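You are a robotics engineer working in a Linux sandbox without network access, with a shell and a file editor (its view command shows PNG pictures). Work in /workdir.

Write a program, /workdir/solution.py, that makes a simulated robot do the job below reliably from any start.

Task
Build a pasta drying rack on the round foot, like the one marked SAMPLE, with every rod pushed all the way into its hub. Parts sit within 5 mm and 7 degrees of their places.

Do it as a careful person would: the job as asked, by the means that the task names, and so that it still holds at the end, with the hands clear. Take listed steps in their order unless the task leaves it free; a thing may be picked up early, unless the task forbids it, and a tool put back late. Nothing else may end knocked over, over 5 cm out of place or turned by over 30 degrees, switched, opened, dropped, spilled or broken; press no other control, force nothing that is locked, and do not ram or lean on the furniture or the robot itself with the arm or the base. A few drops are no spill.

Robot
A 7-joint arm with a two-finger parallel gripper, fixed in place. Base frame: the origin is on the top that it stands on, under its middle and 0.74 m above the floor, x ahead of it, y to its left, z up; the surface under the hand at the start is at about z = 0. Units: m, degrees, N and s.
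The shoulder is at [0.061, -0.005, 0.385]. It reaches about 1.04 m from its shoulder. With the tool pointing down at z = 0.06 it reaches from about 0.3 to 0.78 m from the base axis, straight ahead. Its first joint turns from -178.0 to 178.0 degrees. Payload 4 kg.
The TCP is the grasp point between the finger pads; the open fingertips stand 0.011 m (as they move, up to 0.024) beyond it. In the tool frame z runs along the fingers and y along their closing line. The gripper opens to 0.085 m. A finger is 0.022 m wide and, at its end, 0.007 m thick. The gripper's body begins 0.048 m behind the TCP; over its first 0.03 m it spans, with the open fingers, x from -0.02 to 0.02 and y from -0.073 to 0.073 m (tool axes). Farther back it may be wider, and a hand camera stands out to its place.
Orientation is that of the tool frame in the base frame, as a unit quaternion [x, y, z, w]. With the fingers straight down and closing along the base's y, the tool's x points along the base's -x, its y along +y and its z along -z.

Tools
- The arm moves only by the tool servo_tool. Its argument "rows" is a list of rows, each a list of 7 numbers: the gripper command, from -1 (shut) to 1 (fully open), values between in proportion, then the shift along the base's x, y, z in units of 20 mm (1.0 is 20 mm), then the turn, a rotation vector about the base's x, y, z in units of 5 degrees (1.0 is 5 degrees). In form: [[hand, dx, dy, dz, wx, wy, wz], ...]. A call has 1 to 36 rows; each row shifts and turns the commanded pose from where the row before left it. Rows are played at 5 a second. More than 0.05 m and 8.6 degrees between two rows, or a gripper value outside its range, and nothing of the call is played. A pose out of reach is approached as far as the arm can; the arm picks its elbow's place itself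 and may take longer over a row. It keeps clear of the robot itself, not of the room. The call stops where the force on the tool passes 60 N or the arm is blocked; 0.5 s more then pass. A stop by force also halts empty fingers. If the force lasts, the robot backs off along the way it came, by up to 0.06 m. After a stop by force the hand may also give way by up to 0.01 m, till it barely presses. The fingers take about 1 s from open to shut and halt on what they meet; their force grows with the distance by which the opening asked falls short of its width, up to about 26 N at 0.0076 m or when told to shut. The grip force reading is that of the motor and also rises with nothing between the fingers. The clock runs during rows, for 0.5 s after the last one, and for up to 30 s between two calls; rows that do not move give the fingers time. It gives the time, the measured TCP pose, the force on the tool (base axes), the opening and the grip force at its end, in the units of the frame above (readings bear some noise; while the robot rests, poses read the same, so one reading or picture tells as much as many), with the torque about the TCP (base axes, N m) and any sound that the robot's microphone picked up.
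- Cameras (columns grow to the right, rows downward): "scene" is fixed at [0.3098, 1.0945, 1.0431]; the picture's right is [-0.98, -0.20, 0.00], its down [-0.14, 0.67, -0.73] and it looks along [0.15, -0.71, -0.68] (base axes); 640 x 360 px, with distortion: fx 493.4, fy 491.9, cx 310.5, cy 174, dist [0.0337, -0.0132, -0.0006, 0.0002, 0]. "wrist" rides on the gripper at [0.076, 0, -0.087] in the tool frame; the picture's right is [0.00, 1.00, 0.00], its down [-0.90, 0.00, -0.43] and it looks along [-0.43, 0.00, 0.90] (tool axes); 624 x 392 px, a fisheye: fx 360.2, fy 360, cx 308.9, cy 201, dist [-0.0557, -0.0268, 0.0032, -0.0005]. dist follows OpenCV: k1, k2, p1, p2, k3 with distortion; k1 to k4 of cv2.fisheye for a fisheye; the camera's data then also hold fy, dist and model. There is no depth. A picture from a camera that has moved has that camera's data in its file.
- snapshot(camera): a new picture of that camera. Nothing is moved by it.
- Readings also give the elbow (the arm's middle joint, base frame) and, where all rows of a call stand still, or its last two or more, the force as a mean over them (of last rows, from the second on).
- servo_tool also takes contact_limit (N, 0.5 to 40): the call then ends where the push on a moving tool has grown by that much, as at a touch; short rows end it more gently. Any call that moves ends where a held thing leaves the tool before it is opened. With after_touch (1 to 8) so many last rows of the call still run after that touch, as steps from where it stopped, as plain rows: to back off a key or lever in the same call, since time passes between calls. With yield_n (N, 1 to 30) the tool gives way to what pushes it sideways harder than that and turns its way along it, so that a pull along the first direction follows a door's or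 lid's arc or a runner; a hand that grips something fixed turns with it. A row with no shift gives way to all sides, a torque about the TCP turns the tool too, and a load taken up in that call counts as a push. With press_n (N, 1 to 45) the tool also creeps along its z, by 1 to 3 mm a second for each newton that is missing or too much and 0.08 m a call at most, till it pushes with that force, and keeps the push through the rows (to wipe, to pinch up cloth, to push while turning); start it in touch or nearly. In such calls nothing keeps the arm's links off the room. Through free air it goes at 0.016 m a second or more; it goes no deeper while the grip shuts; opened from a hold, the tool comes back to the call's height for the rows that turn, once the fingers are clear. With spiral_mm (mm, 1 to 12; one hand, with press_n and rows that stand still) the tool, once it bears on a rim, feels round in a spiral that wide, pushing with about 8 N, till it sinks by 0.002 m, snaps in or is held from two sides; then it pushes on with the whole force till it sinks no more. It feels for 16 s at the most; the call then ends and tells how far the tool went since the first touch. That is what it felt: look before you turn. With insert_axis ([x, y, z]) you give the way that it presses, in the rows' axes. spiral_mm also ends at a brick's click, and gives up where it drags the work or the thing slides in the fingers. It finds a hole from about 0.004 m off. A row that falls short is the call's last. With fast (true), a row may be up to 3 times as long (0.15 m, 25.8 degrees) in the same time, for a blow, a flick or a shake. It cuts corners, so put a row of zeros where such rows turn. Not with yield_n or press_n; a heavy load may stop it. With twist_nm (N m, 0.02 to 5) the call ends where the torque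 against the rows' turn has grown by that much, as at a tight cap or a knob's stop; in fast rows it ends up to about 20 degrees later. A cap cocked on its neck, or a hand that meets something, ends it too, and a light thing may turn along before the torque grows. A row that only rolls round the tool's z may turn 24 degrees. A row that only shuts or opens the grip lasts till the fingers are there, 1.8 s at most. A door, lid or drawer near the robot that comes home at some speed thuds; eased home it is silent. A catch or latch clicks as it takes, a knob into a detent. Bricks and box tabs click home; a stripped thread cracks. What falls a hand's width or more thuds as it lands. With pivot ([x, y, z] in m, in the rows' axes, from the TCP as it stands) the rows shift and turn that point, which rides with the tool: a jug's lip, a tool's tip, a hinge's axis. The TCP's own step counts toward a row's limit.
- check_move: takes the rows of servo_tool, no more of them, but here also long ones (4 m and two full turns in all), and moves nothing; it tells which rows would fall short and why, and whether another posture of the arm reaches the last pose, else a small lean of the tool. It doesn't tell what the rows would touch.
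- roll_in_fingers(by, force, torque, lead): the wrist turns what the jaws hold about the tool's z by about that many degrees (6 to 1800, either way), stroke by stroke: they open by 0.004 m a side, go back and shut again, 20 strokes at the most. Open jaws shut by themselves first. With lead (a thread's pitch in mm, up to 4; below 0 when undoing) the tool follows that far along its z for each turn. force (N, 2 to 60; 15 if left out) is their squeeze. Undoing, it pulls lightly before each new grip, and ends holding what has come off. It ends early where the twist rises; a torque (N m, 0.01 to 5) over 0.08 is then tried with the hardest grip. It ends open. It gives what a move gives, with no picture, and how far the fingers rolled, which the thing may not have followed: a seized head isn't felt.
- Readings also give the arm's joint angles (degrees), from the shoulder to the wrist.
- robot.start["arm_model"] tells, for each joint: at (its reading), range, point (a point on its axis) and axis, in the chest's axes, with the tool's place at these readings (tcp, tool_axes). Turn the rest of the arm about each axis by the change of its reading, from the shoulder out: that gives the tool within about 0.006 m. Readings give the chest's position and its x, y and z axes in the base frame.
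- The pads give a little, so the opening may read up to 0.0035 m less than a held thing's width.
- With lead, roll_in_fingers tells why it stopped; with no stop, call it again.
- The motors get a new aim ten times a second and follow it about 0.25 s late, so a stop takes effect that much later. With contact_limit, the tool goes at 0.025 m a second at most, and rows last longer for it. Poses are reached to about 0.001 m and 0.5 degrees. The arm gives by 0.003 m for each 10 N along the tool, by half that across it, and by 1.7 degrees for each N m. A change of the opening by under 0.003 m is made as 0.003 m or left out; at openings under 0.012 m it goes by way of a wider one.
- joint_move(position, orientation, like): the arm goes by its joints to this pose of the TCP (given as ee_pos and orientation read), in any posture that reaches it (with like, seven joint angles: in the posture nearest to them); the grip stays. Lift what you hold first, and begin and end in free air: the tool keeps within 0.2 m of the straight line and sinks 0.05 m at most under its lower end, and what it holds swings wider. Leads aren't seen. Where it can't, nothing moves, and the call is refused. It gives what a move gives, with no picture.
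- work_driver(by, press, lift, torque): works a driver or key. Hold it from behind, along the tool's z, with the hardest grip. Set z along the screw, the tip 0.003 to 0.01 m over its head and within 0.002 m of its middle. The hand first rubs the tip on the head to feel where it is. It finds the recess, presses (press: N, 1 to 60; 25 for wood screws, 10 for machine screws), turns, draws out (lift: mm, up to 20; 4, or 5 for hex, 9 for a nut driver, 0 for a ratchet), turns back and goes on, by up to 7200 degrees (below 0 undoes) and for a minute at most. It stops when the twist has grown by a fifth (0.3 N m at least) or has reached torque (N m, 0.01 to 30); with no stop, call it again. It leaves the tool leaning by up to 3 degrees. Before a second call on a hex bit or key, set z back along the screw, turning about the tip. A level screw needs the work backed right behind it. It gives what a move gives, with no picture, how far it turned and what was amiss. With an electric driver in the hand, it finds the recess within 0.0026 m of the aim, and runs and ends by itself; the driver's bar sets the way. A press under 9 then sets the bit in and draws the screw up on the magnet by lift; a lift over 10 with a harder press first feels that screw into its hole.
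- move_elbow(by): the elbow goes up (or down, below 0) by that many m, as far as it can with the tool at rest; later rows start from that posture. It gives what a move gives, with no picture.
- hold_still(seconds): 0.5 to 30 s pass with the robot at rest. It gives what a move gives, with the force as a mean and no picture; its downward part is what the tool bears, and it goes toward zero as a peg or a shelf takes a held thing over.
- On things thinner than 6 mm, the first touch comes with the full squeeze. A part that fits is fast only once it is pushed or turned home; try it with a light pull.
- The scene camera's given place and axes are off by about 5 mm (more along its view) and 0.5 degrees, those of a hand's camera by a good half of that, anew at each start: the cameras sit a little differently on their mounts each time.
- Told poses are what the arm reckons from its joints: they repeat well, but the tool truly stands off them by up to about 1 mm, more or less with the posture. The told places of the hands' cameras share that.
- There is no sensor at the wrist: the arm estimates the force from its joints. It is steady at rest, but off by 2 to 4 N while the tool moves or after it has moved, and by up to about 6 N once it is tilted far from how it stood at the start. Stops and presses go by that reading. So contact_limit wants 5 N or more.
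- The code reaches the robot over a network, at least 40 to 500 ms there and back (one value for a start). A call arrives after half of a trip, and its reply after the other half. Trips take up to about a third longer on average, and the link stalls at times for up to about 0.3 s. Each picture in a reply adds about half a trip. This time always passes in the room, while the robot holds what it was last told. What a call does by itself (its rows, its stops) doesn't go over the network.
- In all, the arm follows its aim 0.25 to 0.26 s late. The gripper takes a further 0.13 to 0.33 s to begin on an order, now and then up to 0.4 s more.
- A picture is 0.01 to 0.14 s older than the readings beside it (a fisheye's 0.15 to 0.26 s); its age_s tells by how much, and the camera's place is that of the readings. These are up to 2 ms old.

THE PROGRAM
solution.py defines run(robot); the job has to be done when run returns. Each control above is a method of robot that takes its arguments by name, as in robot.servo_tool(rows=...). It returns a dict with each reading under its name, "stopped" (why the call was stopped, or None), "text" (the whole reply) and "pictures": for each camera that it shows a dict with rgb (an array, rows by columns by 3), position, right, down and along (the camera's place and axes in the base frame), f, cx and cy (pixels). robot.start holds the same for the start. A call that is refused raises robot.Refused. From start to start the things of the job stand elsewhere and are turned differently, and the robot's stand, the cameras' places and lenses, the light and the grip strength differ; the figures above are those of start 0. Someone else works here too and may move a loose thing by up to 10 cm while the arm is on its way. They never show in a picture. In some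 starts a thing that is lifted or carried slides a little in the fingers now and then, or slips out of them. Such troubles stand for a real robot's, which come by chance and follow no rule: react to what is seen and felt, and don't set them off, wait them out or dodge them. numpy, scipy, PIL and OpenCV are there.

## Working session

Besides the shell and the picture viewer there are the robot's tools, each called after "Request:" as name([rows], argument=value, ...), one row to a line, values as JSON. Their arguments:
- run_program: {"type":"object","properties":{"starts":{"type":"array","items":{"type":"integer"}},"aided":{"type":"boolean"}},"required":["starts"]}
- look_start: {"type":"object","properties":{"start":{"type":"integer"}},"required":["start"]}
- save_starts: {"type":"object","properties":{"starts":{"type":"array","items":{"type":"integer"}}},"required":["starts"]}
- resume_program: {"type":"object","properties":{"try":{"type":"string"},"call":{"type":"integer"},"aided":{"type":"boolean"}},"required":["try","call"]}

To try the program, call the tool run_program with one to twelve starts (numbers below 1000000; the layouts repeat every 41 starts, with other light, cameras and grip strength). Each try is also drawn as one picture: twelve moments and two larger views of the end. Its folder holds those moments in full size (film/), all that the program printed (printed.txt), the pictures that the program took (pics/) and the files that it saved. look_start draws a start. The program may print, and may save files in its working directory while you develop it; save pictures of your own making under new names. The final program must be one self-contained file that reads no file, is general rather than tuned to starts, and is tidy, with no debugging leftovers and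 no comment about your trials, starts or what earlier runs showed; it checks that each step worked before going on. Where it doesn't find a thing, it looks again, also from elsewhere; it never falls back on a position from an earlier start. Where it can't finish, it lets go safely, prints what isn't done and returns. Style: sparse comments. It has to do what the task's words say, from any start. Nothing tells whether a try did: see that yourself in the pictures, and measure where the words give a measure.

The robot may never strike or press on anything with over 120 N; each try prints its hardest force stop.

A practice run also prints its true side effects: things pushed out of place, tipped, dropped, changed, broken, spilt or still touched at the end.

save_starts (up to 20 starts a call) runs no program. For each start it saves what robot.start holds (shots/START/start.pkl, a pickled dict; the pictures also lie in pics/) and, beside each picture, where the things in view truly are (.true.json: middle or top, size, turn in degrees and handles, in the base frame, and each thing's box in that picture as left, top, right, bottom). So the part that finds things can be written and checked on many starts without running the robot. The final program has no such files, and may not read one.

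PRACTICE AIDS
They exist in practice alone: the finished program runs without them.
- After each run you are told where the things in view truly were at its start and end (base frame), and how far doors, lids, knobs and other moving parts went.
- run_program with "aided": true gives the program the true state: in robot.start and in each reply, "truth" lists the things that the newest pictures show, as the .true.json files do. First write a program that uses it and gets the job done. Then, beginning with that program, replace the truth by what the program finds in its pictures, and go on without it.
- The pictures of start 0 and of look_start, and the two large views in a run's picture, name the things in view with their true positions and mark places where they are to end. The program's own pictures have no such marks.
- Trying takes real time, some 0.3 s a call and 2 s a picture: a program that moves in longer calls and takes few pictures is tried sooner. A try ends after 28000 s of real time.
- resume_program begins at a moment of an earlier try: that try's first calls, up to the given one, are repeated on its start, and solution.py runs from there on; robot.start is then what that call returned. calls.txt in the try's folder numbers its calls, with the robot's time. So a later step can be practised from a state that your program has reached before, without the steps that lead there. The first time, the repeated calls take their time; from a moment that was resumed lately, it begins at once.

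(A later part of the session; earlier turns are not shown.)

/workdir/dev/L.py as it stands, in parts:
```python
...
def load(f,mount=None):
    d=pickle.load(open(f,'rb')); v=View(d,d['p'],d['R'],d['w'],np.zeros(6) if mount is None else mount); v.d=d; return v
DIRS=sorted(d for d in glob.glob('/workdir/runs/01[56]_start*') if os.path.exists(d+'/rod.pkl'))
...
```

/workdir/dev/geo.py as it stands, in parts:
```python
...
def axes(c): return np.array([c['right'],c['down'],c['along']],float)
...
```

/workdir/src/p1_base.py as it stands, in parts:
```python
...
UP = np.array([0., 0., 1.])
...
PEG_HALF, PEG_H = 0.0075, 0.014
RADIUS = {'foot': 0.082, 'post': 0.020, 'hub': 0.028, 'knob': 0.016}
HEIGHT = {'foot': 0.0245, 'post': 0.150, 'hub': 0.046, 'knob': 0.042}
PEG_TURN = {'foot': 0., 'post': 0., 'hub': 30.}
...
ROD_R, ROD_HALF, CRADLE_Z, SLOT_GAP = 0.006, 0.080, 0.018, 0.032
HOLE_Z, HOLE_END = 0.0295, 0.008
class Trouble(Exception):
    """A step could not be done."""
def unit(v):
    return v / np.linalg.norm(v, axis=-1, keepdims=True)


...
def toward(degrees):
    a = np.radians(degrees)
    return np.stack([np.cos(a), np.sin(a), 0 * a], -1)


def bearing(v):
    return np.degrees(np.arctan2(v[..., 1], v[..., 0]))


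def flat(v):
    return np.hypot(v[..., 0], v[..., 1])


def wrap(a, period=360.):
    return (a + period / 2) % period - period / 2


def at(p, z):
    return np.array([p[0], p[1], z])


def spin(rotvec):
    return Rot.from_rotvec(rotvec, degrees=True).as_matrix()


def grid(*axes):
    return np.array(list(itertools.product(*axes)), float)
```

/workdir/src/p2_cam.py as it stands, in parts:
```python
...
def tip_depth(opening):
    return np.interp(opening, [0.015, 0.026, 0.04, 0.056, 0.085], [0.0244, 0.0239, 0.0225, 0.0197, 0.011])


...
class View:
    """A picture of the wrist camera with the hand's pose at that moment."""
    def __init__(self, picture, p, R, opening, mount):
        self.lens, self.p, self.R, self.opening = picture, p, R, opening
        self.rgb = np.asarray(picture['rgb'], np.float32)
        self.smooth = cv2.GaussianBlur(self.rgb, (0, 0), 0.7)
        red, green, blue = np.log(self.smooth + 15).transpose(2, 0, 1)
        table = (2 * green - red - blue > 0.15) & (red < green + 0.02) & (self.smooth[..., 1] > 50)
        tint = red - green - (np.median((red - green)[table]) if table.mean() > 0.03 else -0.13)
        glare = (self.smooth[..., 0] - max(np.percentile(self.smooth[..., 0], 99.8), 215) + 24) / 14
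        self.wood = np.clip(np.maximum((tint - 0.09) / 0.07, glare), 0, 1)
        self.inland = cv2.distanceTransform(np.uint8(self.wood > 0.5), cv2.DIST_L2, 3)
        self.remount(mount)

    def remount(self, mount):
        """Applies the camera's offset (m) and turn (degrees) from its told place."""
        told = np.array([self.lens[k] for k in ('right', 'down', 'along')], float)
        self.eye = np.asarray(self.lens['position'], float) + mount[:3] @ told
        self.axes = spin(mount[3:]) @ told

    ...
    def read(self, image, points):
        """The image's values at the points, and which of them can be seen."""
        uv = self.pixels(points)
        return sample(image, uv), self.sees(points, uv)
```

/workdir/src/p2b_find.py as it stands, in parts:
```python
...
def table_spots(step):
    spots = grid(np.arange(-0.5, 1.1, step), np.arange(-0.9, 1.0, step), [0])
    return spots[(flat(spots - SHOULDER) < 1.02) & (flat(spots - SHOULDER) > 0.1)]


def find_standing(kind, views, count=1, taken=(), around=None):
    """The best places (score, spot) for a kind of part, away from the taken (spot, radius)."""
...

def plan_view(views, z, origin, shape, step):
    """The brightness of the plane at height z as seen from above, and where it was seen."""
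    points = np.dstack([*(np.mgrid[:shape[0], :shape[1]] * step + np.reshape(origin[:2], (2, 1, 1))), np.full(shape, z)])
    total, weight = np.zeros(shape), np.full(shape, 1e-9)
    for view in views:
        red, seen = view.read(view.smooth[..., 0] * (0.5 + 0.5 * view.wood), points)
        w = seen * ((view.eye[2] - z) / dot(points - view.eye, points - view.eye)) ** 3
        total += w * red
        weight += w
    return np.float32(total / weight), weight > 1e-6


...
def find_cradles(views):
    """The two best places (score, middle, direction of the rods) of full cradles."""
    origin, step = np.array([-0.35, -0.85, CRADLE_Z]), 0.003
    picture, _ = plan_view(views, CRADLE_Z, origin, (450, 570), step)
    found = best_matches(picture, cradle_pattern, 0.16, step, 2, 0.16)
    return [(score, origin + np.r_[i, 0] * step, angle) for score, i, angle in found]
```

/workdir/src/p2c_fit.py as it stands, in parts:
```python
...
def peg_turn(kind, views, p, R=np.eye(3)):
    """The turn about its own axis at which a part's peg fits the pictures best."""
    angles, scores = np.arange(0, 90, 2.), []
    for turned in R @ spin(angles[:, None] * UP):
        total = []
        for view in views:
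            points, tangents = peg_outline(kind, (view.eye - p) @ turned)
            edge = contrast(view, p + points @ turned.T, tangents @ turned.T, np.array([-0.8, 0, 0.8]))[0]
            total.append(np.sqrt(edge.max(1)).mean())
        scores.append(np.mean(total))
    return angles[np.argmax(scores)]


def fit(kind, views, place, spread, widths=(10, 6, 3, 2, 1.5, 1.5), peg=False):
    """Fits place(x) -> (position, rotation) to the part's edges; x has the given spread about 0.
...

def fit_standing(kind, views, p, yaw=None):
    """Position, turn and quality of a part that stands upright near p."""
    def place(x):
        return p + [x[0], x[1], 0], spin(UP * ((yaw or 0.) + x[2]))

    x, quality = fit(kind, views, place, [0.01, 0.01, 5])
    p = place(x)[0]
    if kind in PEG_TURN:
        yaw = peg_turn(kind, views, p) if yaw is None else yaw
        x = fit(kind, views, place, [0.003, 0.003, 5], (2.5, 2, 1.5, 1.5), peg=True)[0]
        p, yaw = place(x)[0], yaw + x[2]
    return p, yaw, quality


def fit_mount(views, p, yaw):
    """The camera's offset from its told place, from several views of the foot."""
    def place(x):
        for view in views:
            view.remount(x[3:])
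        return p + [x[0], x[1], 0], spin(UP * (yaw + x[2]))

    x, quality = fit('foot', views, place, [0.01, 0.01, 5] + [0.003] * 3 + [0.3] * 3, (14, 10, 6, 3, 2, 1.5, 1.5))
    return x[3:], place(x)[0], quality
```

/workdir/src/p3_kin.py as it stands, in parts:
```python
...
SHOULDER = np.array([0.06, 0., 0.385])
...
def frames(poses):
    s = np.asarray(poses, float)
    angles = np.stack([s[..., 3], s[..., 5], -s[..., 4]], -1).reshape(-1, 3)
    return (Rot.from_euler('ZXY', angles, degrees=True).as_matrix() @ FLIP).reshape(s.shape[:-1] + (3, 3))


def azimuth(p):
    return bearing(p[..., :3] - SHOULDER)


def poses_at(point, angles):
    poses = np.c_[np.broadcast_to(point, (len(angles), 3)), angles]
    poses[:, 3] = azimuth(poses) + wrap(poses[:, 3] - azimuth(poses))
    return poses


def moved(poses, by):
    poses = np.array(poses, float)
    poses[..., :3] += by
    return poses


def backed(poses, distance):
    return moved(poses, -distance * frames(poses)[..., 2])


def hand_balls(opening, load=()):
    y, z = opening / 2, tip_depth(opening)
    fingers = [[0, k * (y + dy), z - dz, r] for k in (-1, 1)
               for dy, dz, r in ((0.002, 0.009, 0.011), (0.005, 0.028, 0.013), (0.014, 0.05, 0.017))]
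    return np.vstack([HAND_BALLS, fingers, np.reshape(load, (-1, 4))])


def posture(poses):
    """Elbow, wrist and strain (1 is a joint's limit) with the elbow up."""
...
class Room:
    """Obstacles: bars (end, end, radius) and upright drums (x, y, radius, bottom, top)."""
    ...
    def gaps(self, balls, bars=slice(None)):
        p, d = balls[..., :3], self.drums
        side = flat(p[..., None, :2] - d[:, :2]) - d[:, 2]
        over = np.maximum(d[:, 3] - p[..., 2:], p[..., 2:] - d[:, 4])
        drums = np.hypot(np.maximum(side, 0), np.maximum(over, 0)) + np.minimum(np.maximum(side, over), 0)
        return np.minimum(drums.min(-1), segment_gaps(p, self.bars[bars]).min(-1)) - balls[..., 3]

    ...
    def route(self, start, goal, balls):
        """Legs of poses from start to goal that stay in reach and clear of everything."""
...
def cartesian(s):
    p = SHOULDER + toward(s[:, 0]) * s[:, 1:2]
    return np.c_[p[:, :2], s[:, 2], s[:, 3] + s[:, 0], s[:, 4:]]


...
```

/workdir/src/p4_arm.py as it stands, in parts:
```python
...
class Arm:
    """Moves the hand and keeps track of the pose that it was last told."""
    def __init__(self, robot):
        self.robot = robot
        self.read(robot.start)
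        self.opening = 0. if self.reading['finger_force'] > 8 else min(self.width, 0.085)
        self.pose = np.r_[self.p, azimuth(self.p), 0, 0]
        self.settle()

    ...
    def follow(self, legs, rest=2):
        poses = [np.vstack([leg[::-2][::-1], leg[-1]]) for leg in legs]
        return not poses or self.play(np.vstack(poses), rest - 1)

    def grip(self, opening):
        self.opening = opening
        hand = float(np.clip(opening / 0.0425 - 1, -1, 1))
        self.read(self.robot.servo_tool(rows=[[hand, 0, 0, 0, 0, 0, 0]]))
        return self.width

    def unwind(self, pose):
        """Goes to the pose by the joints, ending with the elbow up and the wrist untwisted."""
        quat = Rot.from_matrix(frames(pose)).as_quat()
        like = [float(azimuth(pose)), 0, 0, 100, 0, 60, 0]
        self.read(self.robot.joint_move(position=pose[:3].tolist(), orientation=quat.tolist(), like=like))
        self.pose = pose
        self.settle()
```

View /workdir/pics/a.png

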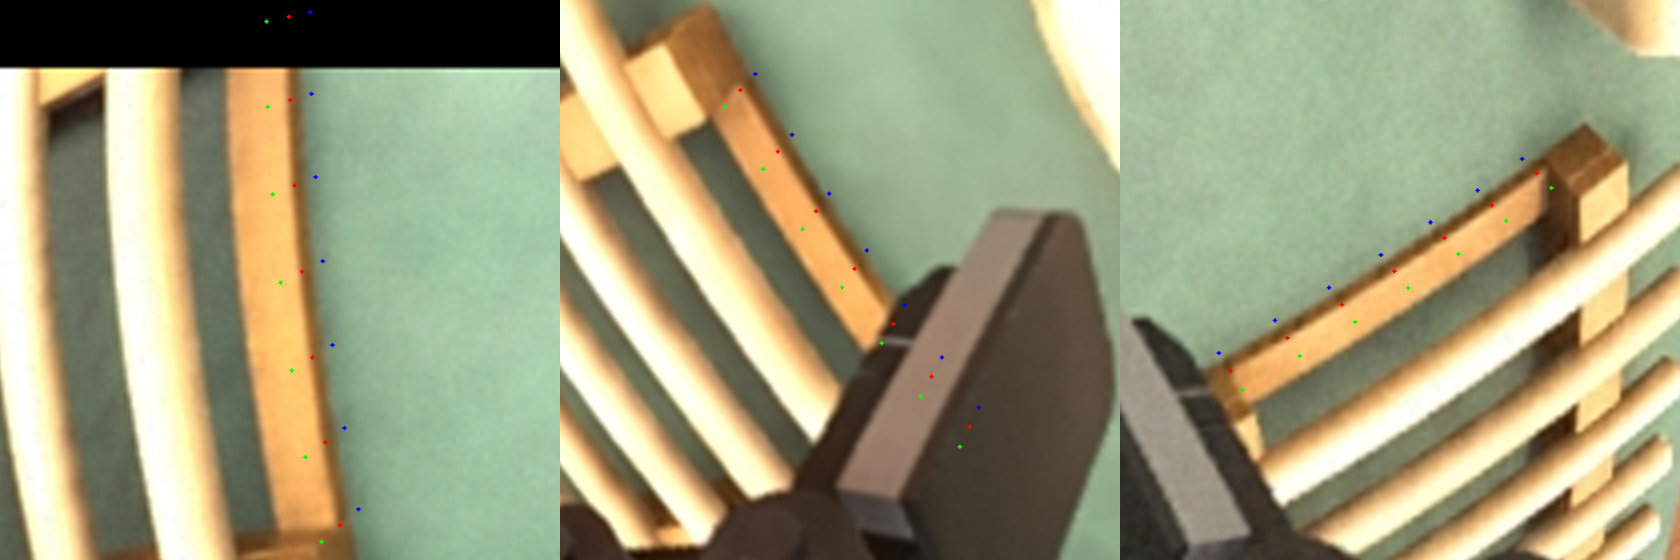

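```bash
cd /workdir; cat >> src/p1_base.py <<'E'


class Part:
    """A part's place: its base (a rod's middle) and its axes, with z along its length."""

    def __init__(self, kind, p, R=np.eye(3)):
        self.kind, self.p, self.R = kind, p, R

    @classmethod
    def standing(cls, kind, p, yaw=0.):
        return cls(kind, p, spin(UP * yaw))

    @classmethod
    def lying(cls, kind, p, direction):
        return cls(kind, p, np.c_[toward(direction + 90.), UP, toward(direction)])

    @property
    def yaw(self):
        return bearing(self.R[:, 0])

    @property
    def axis(self):
        return self.R[:, 2]

    def point(self, along):
        return self.p + along * self.axis

    def seen_from(self, p, R):
        return Part(self.kind, (self.p - p) @ R, R.T @ self.R)

    def carried_to(self, p, R):
        return Part(self.kind, p + R @ self.p, R @ self.R)

    def balls(self):
        if self.kind == 'foot':
            return np.c_[self.point(0.012) + 0.066 * toward(np.arange(0, 360, 20.)) @ self.R.T, np.full(18, 0.018)]
        along, r = {'rod': (np.linspace(-0.074, 0.074, 13), 0.008), 'post': (np.linspace(0.012, 0.148, 8), 0.023),
                    'hub': ([0.023], 0.036), 'knob': ([0.019], 0.024)}[self.kind]
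        return np.array([[*self.point(z), r] for z in along])
E
python - <<'E'
import re
s=open('/workdir/src/p2_cam.py').read()
s=s.replace("""        self.inland = cv2""","""        self.table = np.float32(table) * (1 - self.wood)
        self.walnut = self.wood * (self.smooth[..., 1] < 0.7 * np.median(self.smooth[..., 1][table | ~table.any()]))
        self.inland = cv2""")
open('/workdir/src/p2_cam.py','w').write(s)

s=open('/workdir/src/p2b_find.py').read()
s=s.replace("""def plan_view(""",'''def share_of(views, name, points):
    """The mean of one of the views' masks at each point, over the views that show it."""
    values, seen = np.array([view.read(getattr(view, name), points) for view in views]).swapaxes(0, 1)
    return (values * seen).sum(0) / np.maximum(seen.sum(0), 1)


def find_sample(views):
    """The best place (score, spot) for a foot that has dark hubs above it."""
    column = np.linspace(0.18, 0.31, 12)[:, None] * UP
    found = [(score * share_of(views, 'walnut', spot + column).mean(), spot)
             for score, spot in find_standing('sample', views, 4)]
    return max(found, key=lambda f: f[0], default=(0, None))


def plan_view(''')
open('/workdir/src/p2b_find.py','w').write(s)

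s=open('/workdir/src/p2c_fit.py').read()
a=s.index('def fit_standing'); b=s.index('def fit_mount')
s=s[:a]+'''def measure(part, views, shift, turn, axes=np.eye(3), pivot=None, starts=((0, 0, 0),), **options):
    """(quality, part) after fitting, with the spreads of shift and turn given in the axes."""
    pivot, best = part.p if pivot is None else pivot, (0., part)
    for start in starts:
        def place(x):
            turned = spin(axes @ x[3:])
            return pivot + axes @ (x[:3] + start) + turned @ (part.p - pivot), turned @ part.R

        x, quality = fit(part.kind, views, place, np.r_[shift, turn] + 1e-7, **options)
        if quality > best[0]:
            best = quality, Part(part.kind, *place(x))
        if quality > 0.8:
            break
    return best


def fit_standing(kind, views, p):
    """(quality, part) for a part that stands upright near p."""
    quality, part = measure(Part(kind, p), views, [0.01, 0.01, 0], [0, 0, 0])
    if kind in PEG_TURN and quality > 0.4:
        part = Part.standing(kind, part.p, peg_turn(kind, views, part.p))
        part = measure(part, views, [0.003, 0.003, 0], [0, 0, 5], widths=(2.5, 2, 1.5, 1.5), peg=True)[1]
    return quality, part


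def fit_mount(views, foot):
    """The camera's offset from its told place, from several views of the foot."""
    def place(x):
        for view in views:
            view.remount(x[2:])
        return foot.p + [x[0], x[1], 0], foot.R

    x, quality = fit('foot', views, place, [0.01, 0.01] + [0.003] * 3 + [0.3] * 3, (14, 10, 6, 3, 2, 1.5, 1.5))
    place(x)
    return quality, x[2:]
'''
open('/workdir/src/p2c_fit.py','w').write(s)
E
cat > dev/t1.py <<'E'
exec(open('dev/L.py').read())
for d in DIRS:
    V=[load(f'{d}/sv{i}.pkl') for i in range(5)]; T=V[0].d['truth']; t0=time.time()
    column = np.linspace(0.18, 0.31, 12)[:, None] * UP
    print(d[-8:],[(round(float(s),2),round(float(share_of(V,'walnut',p+column).mean()),2),p[:2].round(2).tolist(),round(float(azimuth(p)-azimuth(np.array(T[0]['centre'])))) ) for s,p in find_standing('sample',V,3)], T[0]['centre'])
E
python dev/t1.py
```

```text
5_start0 [(0.47, 0.39, [0.5, -0.27], -41), (0.22, 0.33, [-0.06, -0.89], -107), (0.16, 0.07, [0.57, 0.09], 0)] [0.569, 0.084, 0.02]
_start39 [(0.45, 0.45, [0.48, -0.29], -79), (0.34, 0.0, [0.23, 0.17], 0), (0.17, 0.33, [-0.12, -0.83], -147)] [0.23, 0.168, 0.02]
_start10 [(0.46, 0.0, [0.41, 0.04], 1), (0.37, 0.17, [0.06, -0.39], -96), (0.21, 0.0, [-0.11, 0.76], 98)] [0.412, 0.032, 0.02]
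_start14 [(0.44, 0.25, [0.17, -0.47], -55), (0.16, 0.0, [0.34, -0.11], 0), (0.14, 0.0, [0.73, -0.33], -5)] [0.337, -0.105, 0.02]
6_start2 [(0.34, 0.16, [0.18, -0.36], -60), (0.15, 0.0, [-0.24, 0.79], 122), (0.15, 0.0, [0.7, 0.08], 18)] [0.535, -0.095, 0.02]
_start30 [(0.38, 0.5, [0.34, -0.37], -74), (0.12, 0.0, [0.6, 0.43], 18), (0.12, 0.0, [0.77, 0.13], -10)] [0.546, 0.181, 0.02]
_start34 [(0.29, 0.19, [0.36, -0.16], -84), (0.16, 0.01, [0.23, 0.25], 0), (0.13, 0.17, [-0.18, -0.79], -162)] [0.23, 0.247, 0.02]
_start37 [(0.48, 0.59, [0.47, -0.31], -61), (0.29, 0.04, [0.41, 0.16], 0), (0.17, 0.33, [-0.12, -0.83], -126)] [0.412, 0.156, 0.02]
_start38 [(0.37, 0.35, [0.16, -0.41], -59), (0.14, 0.0, [-0.19, 0.76], 125), (0.14, 0.0, [0.87, -0.45], -12)] [0.487, -0.132, 0.02]
6_start6 [(0.38, 0.52, [0.46, -0.15], -62), (0.17, 0.01, [0.12, -0.31], -119), (0.13, 0.0, [0.52, 0.56], 9)] [0.445, 0.338, 0.02]
6_start9 [(0.41, 0.62, [0.48, -0.12], -65), (0.17, 0.99, [0.11, -0.27], -130), (0.15, 0.0, [0.32, 0.29], -2)] [0.325, 0.315, 0.02]
```

```bash
cd /workdir; python - <<'E'
s=open('/workdir/src/p2b_find.py').read()
s=s.replace("score * share_of(views, 'walnut', spot + column).mean(), spot)","score * min(share_of(views, 'walnut', spot + column).mean() / 0.12, 1), spot)")
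s=s.replace("find_standing('sample', views, 4)]","find_standing('sample', views, 4, around=(SHOULDER, 0.8))]")
open('/workdir/src/p2b_find.py','w').write(s)

s=open('/workdir/src/p3_kin.py').read()
s+='''

def obstacles(parts):
    """Bars and drums that stand for the parts."""
    bars, drums = [], []
    for part in parts:
        x, y, z = part.p
        if part.kind == 'rod':
            bars.append([*part.point(-0.076), *part.point(0.076), ROD_R])
        elif part.kind == 'cradle':
            bars += [[*part.point(s) - 0.095 * part.R[:, 0], *part.point(s) + 0.095 * part.R[:, 0], 0.008] for s in (-0.05, 0.05)]
        elif part.kind == 'sample':
            drums += [[x, y, 0.085, 0, 0.05], [x, y, 0.03, 0, 0.36], [x, y, 0.175, 0.18, 0.315]]
        elif part.axis[2] < 0.9:
            bars.append([*part.point(0.01), *part.point(HEIGHT[part.kind]), RADIUS[part.kind] + 0.004])
        else:
            drums.append([x, y, RADIUS[part.kind], z, z + HEIGHT[part.kind]])
            if part.kind in PEG_TURN:
                drums.append([x, y, 0.011, z, z + HEIGHT[part.kind] + PEG_H])
    return bars, drums


# ---------------------------------------------------------------- grasps

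PITCHES = np.arange(-45, 46, 7.5)
OPENING = {'foot': 0.036, 'post': 0.036, 'hub': 0.036, 'knob': 0.052, 'rod': 0.026}
WIDTH = {'foot': 0.016, 'post': 0.016, 'hub': 0.016, 'knob': 0.0315, 'rod': 0.012}
HOVER = 0.07


def grasp_angles(part):
    if part.kind == 'rod':
        return grid(bearing(part.axis) + np.array([0, 180]), PITCHES[1:-1], [-20, -10, 0, 10, 20])
    if part.kind == 'knob':
        return grid(azimuth(part.p) + np.arange(0, 360, 30), PITCHES, [0])
    return grid(part.yaw + PEG_TURN[part.kind] + np.arange(4) * 90, PITCHES, [0])


def grasps(part, angles):
    """Poses that take a rod or knob by its body and any other part by its peg."""
    pitch, roll = np.radians(angles[:, 1:2]), np.radians(angles[:, 2:])
    steep = np.cos(pitch) * np.cos(roll)
    corner = 0.011 * np.abs(np.sin(pitch)) * np.cos(roll) + 0.02 * np.abs(np.sin(roll))
    if part.kind == 'rod':
        point = part.p + 0.02 * toward(angles[:, 0])
        floor = 0.0055 if part.p[2] > 0.012 else 0.0012
        inset = np.minimum((part.p[2] - floor - corner) / steep, 0.0104)
    elif part.kind == 'knob':
        point, inset = part.point(0.02), 0.011 + 0 * pitch
    else:
        point, inset = part.point(HEIGHT[part.kind]) + (0.0015 + corner + 0.011 * steep) * UP, 0.011 + 0 * pitch
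    return backed(poses_at(point, angles), tip_depth(WIDTH[part.kind]) - inset)


def placings(held, point, angles):
    """Poses that put the held part's origin at the point."""
    poses = poses_at(point, angles)
    return moved(poses, -frames(poses) @ held.p)


def level_pitch(held):
    """The pitch at which a held rod is level, or any other held part upright."""
    x, _, z = held.axis
    return np.degrees(np.arctan2(z, x) if held.kind == 'rod' else np.arctan2(x, -z))


def lean_cost(poses):
    return (poses[:, 4] ** 2 + poses[:, 5] ** 2) / 900
'''
open('/workdir/src/p3_kin.py','w').write(s)

s=open('/workdir/src/p4_arm.py').read()
s=s.replace("""        self.pose = np.r_[self.p, azimuth(self.p), 0, 0]
""","""        self.pose = np.r_[self.p, azimuth(self.p) + self.reading['joint angles'][6], 0, 0]
""")
a=s.index('    def unwind')
s=s[:a]+'''    def raise_elbow(self):
        sag = posture(self.pose[None])[0][0, 2] - self.reading['elbow'][2]
        if sag > 0.03:
            self.read(self.robot.move_elbow(by=float(min(sag, 0.1))))
'''
open('/workdir/src/p4_arm.py','w').write(s)
E
cat > src/p5_job.py <<'E'


# ---------------------------------------------------------------- the job

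class Job:
    def __init__(self, robot):
        self.robot, self.arm = robot, Arm(robot)
        self.mount = np.zeros(6)
        self.maps, self.ghosts = [], []
        self.fixed, self.loose, self.stack, self.spokes = [], [], [], []
        self.held = None

    # ------------------------------------------------------------ moving and looking

    def room(self, without=(), extra=()):
        parts = self.fixed + self.loose + self.stack + self.spokes + list(extra)
        return Room(*obstacles(part for part in parts if part not in without))

    def hand(self):
        return hand_balls(self.arm.width, self.held.balls()) if self.held else hand_balls(self.arm.opening)

    def check_hold(self):
        if self.held and self.arm.width < WIDTH[self.held.kind] - 0.004:
            raise Trouble(f'the {self.held.kind} slipped out of the fingers')

    def go(self, pose):
        for _ in range(3):
            arrived = self.arm.follow(self.room().route(self.arm.pose, pose, self.hand()))
            self.check_hold()
            if arrived:
                return
            self.arm.raise_elbow()
        raise Trouble('the arm did not get where it should')

    def line(self, pose, step=0.02, rest=0, **options):
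        arrived = self.arm.line(pose, step, rest, **options)
        self.check_hold()
        return arrived

    def look(self):
        picture = self.robot.snapshot(camera='wrist')['pictures']['wrist']
        return View(picture, self.arm.p, self.arm.R, self.arm.width, self.mount)

    def look_at(self, point, distance, turns=(0, -45, 45)):
        """A view of the point from that far behind it, with the hand turned by about one of the turns."""
        angles = grid(azimuth(point) + np.array(turns), range(-30, 51, 10), range(-30, 31, 10))
        poses = backed(poses_at(point, angles), distance)
        cost = self.room().cost(poses, self.hand()) + 2 * lean_cost(poses) + np.abs(wrap(angles[:, 0] - angles[0, 0])) / 90
        if np.isinf(cost.min()):
            if distance > 0.45:
                raise Trouble('found no place to look from')
            return self.look_at(point, distance + 0.06, turns)
        self.go(poses[cost.argmin()])
        return self.look()

    def overlook(self, direction, pitch):
        self.go(cartesian(np.array([[np.clip(direction, -80, 88), 0.275 + 0.005 * pitch, 0.47, 0, pitch, 0]]))[0])
        return self.look()

    # ------------------------------------------------------------ finding the parts

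    def taken(self, but=None):
        spots = [(part.p, RADIUS[part.kind]) for part in self.loose + self.stack[:1] if part is not but and part.kind != 'rod']
        for part in self.fixed:
            if part.kind == 'sample':
                spots.append((part.p, 0.1))
            else:
                spots += [(part.p + part.R @ [x, 0, z], 0.04) for x, z in grid([-0.06, 0, 0.06], [-0.04, 0.04])]
        return spots + self.ghosts

    def survey(self):
        self.arm.opening = 0.085
        self.arm.line(moved(self.arm.pose, (0.46 - self.arm.p[2]) * UP), 0.04)
        start = azimuth(self.arm.p)
        self.maps = [self.overlook(start + turn, 28) for turn in (0, 32, -32)]
        cradles = find_cradles(self.maps)
        self.middle = azimuth(sum(score ** 4 * unit(spot - SHOULDER) for score, spot, _ in cradles) + SHOULDER)
        for more in (((-55, 25), (-25, 45), (25, 45), (55, 25)), ((70, 35), (35, 20), (0, 40), (-35, 20), (-70, 35))):
            self.maps += [self.overlook(self.middle + turn, pitch) for turn, pitch in more]
            cradles, (score, spot) = find_cradles(self.maps), find_sample(self.maps)
            if score > 0.22 and min(found[0] for found in cradles) > 0.55:
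                break
        else:
            raise Trouble('the sample and the two cradles of rods were not all found')
        self.fixed = [Part('sample', spot)] + [Part.lying('cradle', spot, angle) for _, spot, angle in cradles]
        self.loose = [Part('rod', cradle.p + slot * SLOT_GAP * cradle.R[:, 0], cradle.R)
                      for cradle in self.fixed[1:] for slot in np.arange(-2.5, 3)]
        for kind, count in (('foot', 1), ('hub', 3), ('post', 1), ('knob', 1)):
            found = find_standing(kind, self.maps, count, self.taken())
            self.loose += [Part(kind, spot) for score, spot in found if score > 0.3]

    def refresh(self, part, views, radius=0.13):
        """Updates a standing part from the views; tells whether it was found."""
        quality, found = fit_standing(part.kind, views, part.p)
        if quality < 0.7:
            for score, spot in find_standing(part.kind, views, 2, self.taken(part), (part.p, radius)):
                if score > 0.2:
                    quality, found = max((quality, found), fit_standing(part.kind, views, spot), key=lambda f: f[0])
        if quality > 0.55:
            part.p, part.R = found.p, found.R
        return quality > 0.55

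    def inspect(self, part):
        """Looks at a standing part from near, then from farther off and from other sides."""
        self.arm.opening = 0.085
        for distance, turns in ((0.12, (0, -45, 45)), (0.24, (60, -60, 0)), (0.3, (-60, 0, 60))):
            if self.refresh(part, [self.look_at(at(part.p, HEIGHT[part.kind]), distance, turns)], distance + 0.02):
                return True
        return False

    def seek(self, kind):
        """Finds one more part of the kind anywhere on the table."""
        for attempt in range(4):
            if attempt % 2:
                self.maps = [self.overlook(self.middle + turn + 5 * attempt, pitch)
                             for turn, pitch in ((-65, 25), (-40, 45), (-20, 22), (0, 45), (15, 22), (30, 45), (50, 25))]
            for score, spot in find_standing(kind, self.maps, 1, self.taken()):
                part = Part(kind, spot)
                self.loose.append(part)
                if score > 0.2 and self.inspect(part):
                    return part
                self.loose.remove(part)
                self.ghosts.append((spot, 0.005))
        raise Trouble(f'a {kind} was not found')

    def confirm(self, part):
        if self.inspect(part):
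            return part
        self.loose.remove(part)
        self.ghosts.append((part.p, 0.005))
        return self.seek(part.kind)

    def of_kind(self, kind):
        return [part for part in self.loose if part.kind == kind]

    def take_stock(self):
        """Measures the camera's mounting on the foot, then makes sure of each standing part."""
        foot = self.confirm(self.of_kind('foot')[0]) if self.of_kind('foot') else self.seek('foot')
        for _ in range(3):
            views = [self.look_at(foot.point(0.03), distance, (turn, turn / 2)) for turn, distance in
                     ((90, 0.21), (90, 0.09), (0, 0.09), (-90, 0.09), (-90, 0.21), (0, 0.21))]
            quality, mount = fit_mount(views, foot)
            if quality > 0.6:
                break
            foot = self.confirm(foot)
        else:
            raise Trouble('the pictures of the foot do not agree')
        self.mount = mount
        self.refresh(foot, views)
        for view in self.maps:
            view.remount(mount)
        for part in sorted(self.loose, key=lambda part: azimuth(part.p)):
            if part.kind in ('post', 'hub', 'knob'):
                self.confirm(part)
        for kind, count in (('hub', 3), ('post', 1), ('knob', 1)):
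            while len(self.of_kind(kind)) < count:
                self.seek(kind)

    # ------------------------------------------------------------ picking up and setting down

    def pick_costs(self, part, angles, extra=()):
        poses, balls = grasps(part, angles), hand_balls(OPENING[part.kind])
        room = self.room([part], extra)
        return np.maximum(room.cost(backed(poses, 0.035), balls), room.cost(backed(poses, HOVER + 0.02), balls)) \
            + self.room([part] + self.loose + self.fixed[1:], extra).cost(moved(poses, 0.03 * UP), balls) / 4 \
            + 2 * posture(poses)[2] ** 8 + lean_cost(poses)

    def feel(self, view):
        """Measures how the part sits in the fingers; tells whether it could."""
        part = self.held.carried_to(view.p, view.R)
        starts = [(0, 0, 0), (0, 0, 0.004), (0.004, 0, 0), (-0.004, 0, 0), (0.009, 0, 0.002), (-0.009, 0, 0.002)]
        quality, part = measure(part, [view], [0.003, 0.0002, 0.001], [0, 2, 0.3], view.R, view.p + 0.014 * view.R[:, 2], starts)
        if quality > 0.5:
            self.held = part.seen_from(view.p, view.R)
        return quality > 0.5

    def refresh_rod(self, rod, view):
        starts = [(0, 0, 0)] + [(x, 0, z) for x, z in grid([0, -0.005, 0.005], [0, -0.007, 0.007])[1:]]
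        quality, found = measure(rod, [view], [0.005, 0, 0.005], [0, 3, 0], rod.R, starts=starts)
        if quality > 0.6:
            rod.p, rod.R = found.p, found.R
        return quality > 0.6

    def pick(self, part, costs):
        """Takes a part with the grasp that suits costs(angles), and lifts it."""
        arm = self.arm
        for _ in range(5):
            angles = grasp_angles(part)
            cost = self.pick_costs(part, angles) + costs(angles)
            if np.isinf(cost.min()):
                raise Trouble(f'the {part.kind} is out of reach')
            choice = cost.argmin()
            aimed = grasps(part, angles)[choice]
            arm.opening = OPENING[part.kind] + 0.02
            self.go(backed(aimed, HOVER))
            view = self.look()
            if part.kind == 'rod':
                if not self.refresh_rod(part, view):
                    raise Trouble('a rod is not where it was')
            elif not self.refresh(part, [view]) and not self.inspect(part):
                self.loose.remove(part)
                raise Trouble(f'the {part.kind} is not where it was')
            poses = grasps(part, grasp_angles(part))
            poses = poses[np.all(np.abs(poses[:, 4:] - aimed[4:]) < 0.1, 1)]
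            pose = poses[np.abs(wrap(poses[:, 3] - aimed[3])).argmin()]
            if flat(pose - aimed) < 0.012 and abs(wrap(pose[3] - aimed[3])) < 12 and flat(arm.p - view.p) < 0.002:
                break
        else:
            raise Trouble(f'the {part.kind} does not stay in one place')
        arm.opening = OPENING[part.kind]
        self.line(backed(pose, 0.028), 0.015, rest=2)
        if not self.line(pose, 0.004, rest=1, contact_limit=8):
            raise Trouble(f'the fingers met something at the {part.kind}')
        if abs(arm.grip(0) - WIDTH[part.kind]) > 0.0025:
            raise Trouble(f'the fingers missed the {part.kind}')
        self.loose.remove(part)
        if part.kind == 'rod':
            part = Part.lying('rod', part.p, arm.pose[3])
        else:
            part = Part.standing(part.kind, part.p, arm.pose[3] - PEG_TURN.get(part.kind, 0))
        self.held = part.seen_from(arm.p, arm.R)
        self.held.p[1] = 0

    def lift(self):
        self.line(moved(self.arm.pose, 0.015 * UP), 0.006)
        way = unit(UP - 0.7 * self.arm.R[:, 2])
        self.line(moved(self.arm.pose, 0.06 * way), 0.02, rest=1)
        if not self.feel(self.look()):
            raise Trouble(f'the {self.held.kind} is not seen properly in the fingers')

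    def let_go(self):
        """Opens the fingers and draws them back; returns the part where it was left."""
        arm = self.arm
        part, self.held = self.held.carried_to(arm.p, arm.R), None
        arm.grip(WIDTH[part.kind] + 0.014)
        self.line(backed(arm.pose, 0.03), 0.01)
        arm.opening = OPENING[part.kind] + 0.02
        self.line(backed(arm.pose, HOVER - 0.03), rest=2)
        return part

    def place_costs(self, part, angles, point, headings, room):
        """For each grasp, the least cost of putting the part at the point."""
        balls, cost = hand_balls(OPENING[part.kind]), np.zeros(len(angles))
        for pitch in np.unique(angles[:, 1]):
            pose = grasps(part, angles[angles[:, 1] == pitch])[0]
            poses = placings(part.seen_from(pose[:3], frames(pose)), point, grid(headings, [pitch], [0]))
            cost[angles[:, 1] == pitch] = self.seat_costs(poses, room, balls).min()
        return cost

    def seat_costs(self, poses, room, balls):
        return np.max([room.cost(p, balls) for p in (moved(poses, 0.03 * UP), moved(poses, 0.06 * UP), backed(poses, HOVER))], 0) \
            + 2 * posture(poses)[2] ** 8

    def free_spots(self, part, margin):
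        """Places on the table, nearest first, where the part would have room."""
        spots = table_spots(0.015)
        reach, size = flat(spots - SHOULDER), RADIUS.get(part.kind, ROD_HALF)
        spots = spots[(reach > 0.27) & (reach < 0.66) & (np.abs(azimuth(spots) - self.middle) < 65) & (azimuth(spots) < 80)]
        bars, drums = obstacles(other for other in self.fixed + self.loose + self.stack if other is not part)
        room = Room(bars, drums)
        room.drums = room.drums[1:]
        spots = spots[room.gaps(np.c_[spots + 0.02 * UP, np.full(len(spots), size)]) > margin]
        ring = spots[:, None] + (size + 0.02) * toward(np.arange(0, 360, 30.))
        on_table = (share_of(self.maps, 'table', ring) > 0.3) | (flat(ring - part.p) < size + 0.05)
        spots = spots[on_table.mean(1) > 0.8]
        return spots[np.argsort(flat(spots - part.p))]

    def set_down(self, spot):
        headings = azimuth(spot) + np.arange(0, 360, 15)
        poses = placings(self.held, spot, grid(headings, [level_pitch(self.held)], [0]))
        cost = self.seat_costs(poses, self.room(), hand_balls(OPENING[self.held.kind])) + np.abs(poses[:, 3] - self.arm.pose[3]) / 400
        if np.isinf(cost.min()):
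            raise Trouble(f'found no way to set the {self.held.kind} down')
        pose = poses[cost.argmin()]
        self.go(moved(pose, 0.06 * UP))
        self.feel(self.look())
        pose = placings(self.held, spot, [[pose[3], level_pitch(self.held), 0]])[0]
        self.line(moved(pose, 0.012 * UP), 0.015)
        self.line(moved(pose, -0.001 * UP), 0.002, rest=1, contact_limit=8)
        part = self.let_go()
        part.p[2] = spot[2]
        self.loose.append(part)
        return part

    def shift(self, part, spot):
        headings = azimuth(spot) + np.arange(0, 360, 30)
        self.pick(part, lambda angles: self.place_costs(part, angles, spot, headings, self.room([part])))
        self.lift()
        part = self.set_down(spot)
        return part if self.refresh(part, [self.look()]) else self.confirm(part)

    # ------------------------------------------------------------ making room

    @staticmethod
    def rack_plan(foot):
        """The parts of the finished rack: the stack from the post up, and the rods from the bottom up."""
        stack, rods = [foot], []
        for kind in ('post', 'hub', 'hub', 'hub', 'knob'):
            stack.append(seat_on(stack[-1], kind))
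            if kind == 'hub':
                rods += [spoke(stack[-1], hole) for hole in range(4)]
        return stack[1:], rods

    def site_cost(self, foot):
        """How hard the rack is to build on the foot: the worst of its holes."""
        stack, rods = self.rack_plan(foot)
        room = self.room(self.loose + self.stack)
        if room.gaps(np.vstack([rod.balls() for rod in rods])).min() < 0.015:
            return np.inf
        angles = grid([-15, 0, 15], [-30, -15, 0, 15, 30])
        return max((entry_costs(rod, angles, room) + (angles[:, 0] / 15) ** 2).min() for rod in rods[:4] + rods[8:] + rods[4:8])

    def place_foot(self):
        foot = self.of_kind('foot')[0]
        here = self.site_cost(foot)
        if here > 2.5:
            sites = [(self.site_cost(Part('foot', spot, foot.R)) + 10 * flat(spot - foot.p), spot)
                     for spot in self.free_spots(foot, 0.02)[:120]]
            cost, spot = min(sites, key=lambda site: site[0], default=(np.inf, None))
            if cost < here - 0.5:
                foot = self.shift(foot, spot)
        self.pick(foot, lambda angles: 0)
        foot = self.let_go()
        self.loose.append(foot)
        quality, found = measure(foot, [self.look()], [0.003, 0.003, 0], [0, 0, 0])
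        if quality < 0.55:
            raise Trouble('the foot is not where it was')
        self.loose.remove(foot)
        self.stack = [Part.standing('foot', at(found.p, 0), found.yaw)]

    def clear_site(self):
        """Moves hubs and the knob away if the rack's rods will be in the way of taking them."""
        foot = self.stack[0]
        stack, rods = self.rack_plan(foot)
        hubs = sorted(self.of_kind('hub'), key=lambda hub: flat(hub.p - foot.p))
        for part, level in zip(hubs[1:] + self.of_kind('knob'), (1, 2, 3)):
            built = stack[:1 + level] + rods[:4 * level]

            def cost_at(spot):
                there = Part(part.kind, spot, part.R)
                angles = grasp_angles(there)
                self.loose[self.loose.index(part)] = there
                cost = self.pick_costs(there, angles, built) + self.seat_choice(there, angles, stack[1 + level], built)
                self.loose[self.loose.index(there)] = part
                return cost.min()

            if cost_at(part.p) > 4:
                spots = self.free_spots(part, 0.04)
                spots = spots[flat(spots - foot.p) > 0.27][:60:2]
                if len(spots):
                    self.shift(part, min(spots, key=lambda spot: cost_at(spot) + 5 * flat(spot - part.p)))

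    # ------------------------------------------------------------ stacking

    def seat_choice(self, part, angles, seat, extra=()):
        headings = seat.yaw + PEG_TURN.get(part.kind, 0) + np.arange(4) * 90
        return self.place_costs(part, angles, seat.p, headings, self.room([part], extra))

    def refresh_top(self, views):
        """Measures the top of the stack again; tells whether it is about where it was."""
        top = self.stack[-1]
        starts = [(0, 0, 0), (0.006, 0, 0), (-0.006, 0, 0), (0, 0.006, 0), (0, -0.006, 0)]
        quality, found = measure(top, views, [0.004, 0.004, 0], [0, 0, 0], starts=starts)
        if quality > 0.45:
            top.p = found.p
        return quality > 0.45

    def add_part(self, kind):
        arm, below = self.arm, self.stack[-1]
        part = min(self.of_kind(kind) or [self.seek(kind)], key=lambda part: flat(part.p - below.p))
        self.pick(part, lambda angles: self.seat_choice(part, angles, seat_on(below, kind)))
        self.lift()
        seat, room = seat_on(below, kind), self.room()
        headings = seat.yaw + PEG_TURN.get(kind, 0) + np.arange(4) * 90
        angles = grid(headings, [level_pitch(self.held)], [0])
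        cost = self.seat_costs(placings(self.held, seat.p, angles), room, hand_balls(OPENING[kind]))
        heading = headings[cost.argmin()]
        pose = placings(self.held, seat.p, angles)[cost.argmin()]
        sights = np.array([moved(pose, 0.045 * UP - back * toward(heading)) for back in (0.05, 0.04, 0.025)])
        self.go(sights[np.argmin(posture(sights)[2].clip(0.85))])
        view = self.look()
        self.feel(view)
        if not self.refresh_top([view]):
            raise Trouble('the rack is not where it was')
        seat = seat_on(below, kind)
        turns = [0, 4, -4, 8, -8] if kind != 'knob' else sorted(range(-44, 47, 4))
        for (x, y), turn in itertools.product([(0, 0), (0.0025, 0), (-0.0025, 0), (0, 0.0025), (0, -0.0025)], turns):
            pose = placings(self.held, seat.p + spin(UP * heading) @ [x, y, 0], [[heading + turn, level_pitch(self.held), 0]])[0]
            if arm.pose[2] < pose[2] + PEG_H + 0.002:
                self.line(np.r_[arm.pose[:2], pose[2] + PEG_H + 0.003, arm.pose[3:]])
            self.line(np.r_[pose[:2], arm.pose[2], pose[3:]], 0.015)
            self.line(moved(pose, (PEG_H + 0.003) * UP), 0.012, rest=1)
            self.line(moved(pose, -0.002 * UP), 0.0015, rest=1, contact_limit=6)
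            if arm.p[2] < pose[2] + 0.004:
                break
        else:
            raise Trouble(f'the {kind} did not go onto its peg')
        self.line(np.r_[pose[:2], arm.p[2] + 0.0005, pose[3:]])
        part = self.let_go()
        part = Part.standing(kind, at(part.p, seat.p[2]), part.yaw)
        quality, found = measure(part, [self.look()], [0.001, 0.001, 0.003], [0, 0, 0])
        if quality < 0.45 or found.p[2] > seat.p[2] + 0.004:
            self.loose.append(found)
            raise Trouble(f'the {kind} does not sit on its peg')
        self.stack.append(part)

    # ------------------------------------------------------------ the rods

    def add_rod(self, hole):
        arm, hub = self.arm, self.stack[-1]
        room, rolls = self.room(), np.arange(-40, 41, 10)
        leans = grid(PITCHES, rolls)
        by_pitch = entry_costs(spoke(hub, hole), leans, room).reshape(len(PITCHES), -1).min(1)

        def costs(angles):
            return by_pitch[np.searchsorted(PITCHES, angles[:, 1])]

        def rating(rod):
            angles = grasp_angles(rod)
            return min((self.pick_costs(rod, angles) + costs(angles)).min(), 99) / 4 + 12 * flat(rod.p - hub.p)

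        self.pick(min(self.of_kind('rod'), key=rating), costs)
        self.lift()
        leans = grid([level_pitch(self.held)], rolls)
        roll = rolls[entry_costs(spoke(hub, hole), leans, room).argmin()]

        def pose_at(out, up=0., side=0.):
            rod = spoke(hub, hole)
            point = rod.point(-out) + up * UP + side * rod.R[:, 0]
            return placings(self.held, point, [[bearing(rod.axis), level_pitch(self.held), roll]])[0]

        for up, side in ((0.0015, 0), (0.0035, 0), (-0.0005, 0), (0.0015, 0.003), (0.0015, -0.003), (0.0055, 0), (-0.0025, 0)):
            self.go(pose_at(*SIGHT))
            view = self.look()
            self.feel(view)
            if not self.refresh_top([view]):
                raise Trouble('the rack is not where it was')
            self.line(pose_at(0.034, SIGHT[1] - 0.01))
            self.line(pose_at(0.03, up, side), 0.015, rest=2)
            self.line(pose_at(0.013, up, side), 0.004, rest=2)
            if self.tip_gap() < 0.0165:
                break
            self.line(pose_at(0.034, up, side), 0.006)
        else:
            raise Trouble('a rod did not go into its hole')
        self.line(pose_at(0.008), 0.003)
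        self.line(pose_at(-0.002), 0.003, rest=2)
        if self.tip_gap() > 0.003:
            raise Trouble('a rod did not go all the way in')
        self.line(pose_at(-0.0005), rest=1)
        self.let_go()
        self.spokes.append(spoke(hub, hole))

    def tip_gap(self):
        """How far the held rod's tip is from the end of its hole, going by where the hub is seen."""
        view, hub = self.look(), self.stack[-1]
        rod = self.held.carried_to(view.p, view.R)
        starts = [(0, 0, 0), (0, 0, 0.003), (0, 0, 0.007)]
        quality, found = measure(hub, [view], [0.002, 0, 0.003], [0, 0, 0], Part.lying('rod', rod.p, bearing(rod.axis)).R, starts=starts)
        return (found.p - rod.point(ROD_HALF)) @ toward(bearing(rod.axis)) - HOLE_END if quality > 0.3 else np.inf

    def build(self):
        self.survey()
        self.take_stock()
        self.place_foot()
        self.clear_site()
        self.add_part('post')
        for _ in range(3):
            self.add_part('hub')
            for hole in (0, 2, 1, 3):
                self.add_rod(hole)
        self.add_part('knob')
        self.line(moved(self.arm.pose, 0.04 * UP))


def run(robot):
    Job(robot).build()
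E
cat >> src/p3_kin.py <<'E'


def seat_on(below, kind):
    return Part.standing(kind, below.p + HEIGHT[below.kind] * UP, below.yaw + PEG_TURN[below.kind])


def spoke(hub, hole):
    """The place of a rod that is all the way in a hole; its axis points at the hub."""
    direction = hub.yaw + 90 * hole
    return Part.lying('rod', hub.p + HOLE_Z * UP + (HOLE_END + ROD_HALF) * toward(direction), direction + 180)


def entry_costs(rod, leans, room):
    """The cost of putting a rod into its place with each pitch and roll."""
    poses = grasps(rod, np.c_[np.full(len(leans), bearing(rod.axis)), leans])
    way = [poses, moved(poses, -0.034 * rod.axis), moved(poses, -SIGHT[0] * rod.axis + SIGHT[1] * UP), backed(poses, HOVER)]
    cost = room.cost(np.vstack(way), hand_balls(OPENING['rod'])).reshape(len(way), -1)
    return cost.max(0) + leans[:, 1] ** 2 / 1500
E
sed -i 's/^HOVER = 0.07$/HOVER, SIGHT = 0.07, (-0.022, 0.058)/' src/p3_kin.py
cat > dev/debug.py <<'E'


import pickle, time, traceback
np.set_printoptions(precision=4, suppress=True, linewidth=200)
_n = [0]; _J = [None]
def _fmt(a):
    if isinstance(a, Part): return f'{a.kind}{(a.p*1e3).round(1)}y{(bearing(a.axis) if a.kind=="rod" else a.yaw):.1f}' + (f' ax{a.axis.round(3)}' if abs(a.axis[1]) < 1e-2 and abs(a.axis[2]) < 0.99999 and abs(a.axis[0])>1e-4 else '')
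    if isinstance(a, (float, np.floating)): return f'{a:.4f}'
    if isinstance(a, (list, tuple)): return '[' + ','.join(_fmt(x) for x in a[:3]) + ']'
    if isinstance(a, View): return f'v{getattr(a, "n", "")}'
    if callable(a): return 'f'
    return str(a)
def _wrap(cls, name, pre=False, extra=None):
    f = getattr(cls, name)
    def g(self, *a, **k):
        if pre: print(f'> {name}', *map(_fmt, a), f't={self.arm.reading["time_s"]:.0f}')
        r = f(self, *a, **k)
        if not pre or extra: print(f'  {name}', *map(_fmt, a), '->', _fmt(r), extra(self) if extra else '')
        return r
    setattr(cls, name, g)
def _look(self, f=Job.look):
    v = f(self); v.n = _n[0]; _n[0] += 1; _J[0] = self
    d = dict(v.lens); d.update(p=v.p, R=v.R, w=v.opening, mount=self.mount, q=self.arm.reading['joint angles'], truth=_T[0],
        parts=[(g, q.kind, q.p.copy(), q.R.copy()) for g in ('fixed', 'loose', 'stack', 'spokes') for q in getattr(self, g)], held=self.held and (self.held.kind, self.held.p.copy(), self.held.R.copy()))
    pickle.dump(d, open(f'v{v.n}.pkl', 'wb')); return v
Job.look = _look
_T = [None]
def _measure(part, views, *a, f=measure, **k):
    q, p = f(part, views, *a, **k)
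    if not k.get('peg'): print(f'      m {_fmt(views)} q{q:.2f} {_fmt(p)} d{((p.p-part.p)*1e3).round(1)}' + (' tilt %.1f' % np.degrees(np.arccos(np.clip(p.axis @ part.axis, -1, 1)))))
    return q, p
measure = _measure
def _play(self, poses, rest=0, f=Arm.play, **o):
    r = f(self, poses, rest, **o)
    if not r or o: print('    play', r, self.reading['stopped'], 'miss', ((self.p - poses[-1][:3]) * 1e3).round(1), 'pose', poses[-1][3:].round(1), 'F', self.reading['force'], '' if r else self.reading['joint angles'])
    return r
Arm.play = _play
for _m in ('survey', 'take_stock', 'place_foot', 'clear_site', 'add_part', 'add_rod', 'shift', 'seek', 'recover', 'check_rack'):
    if hasattr(Job, _m): _wrap(Job, _m, True)
_wrap(Job, 'tip_gap')
_wrap(Job, 'pick', False, lambda s: f'w={s.arm.width} pose={s.arm.pose.round(3)} q={s.arm.reading["joint angles"]} {_fmt(s.held)}')
_wrap(Job, 'feel', False, lambda s: f'{_fmt(s.held)} lp={level_pitch(s.held):.1f}')
_wrap(Job, 'let_go', False, lambda s: f'pose={s.arm.pose.round(3)} q={s.arm.reading["joint angles"]}')
class _Spy:
    def __init__(s, r): s.r = r
    def __getattr__(s, n):
        a = getattr(s.r, n)
        if n != 'snapshot': return a
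        def g(**k):
            o = a(**k); _T[0] = o.get('truth'); return o
        return g
def run(robot, f=run):
    try: f(_Spy(robot))
    except Exception: print(traceback.format_exc()[-900:])
    print('END', _J[0].arm.reading['time_s'], 'pics', _n[0])
E
cat > dev/build.sh <<'E'
cd /workdir; export LC_ALL=C; cat src/p1_base.py src/p2_cam.py src/p2b_find.py src/p2c_fit.py src/p3_kin.py src/p4_arm.py src/p5_job.py > solution.py
[ "$1" = final ] || cat dev/debug.py $2 >> solution.py
python -c "import ast;ast.parse(open('solution.py').read())"; wc -l solution.py
E
bash dev/build.sh
```

```text
1278 solution.py
```

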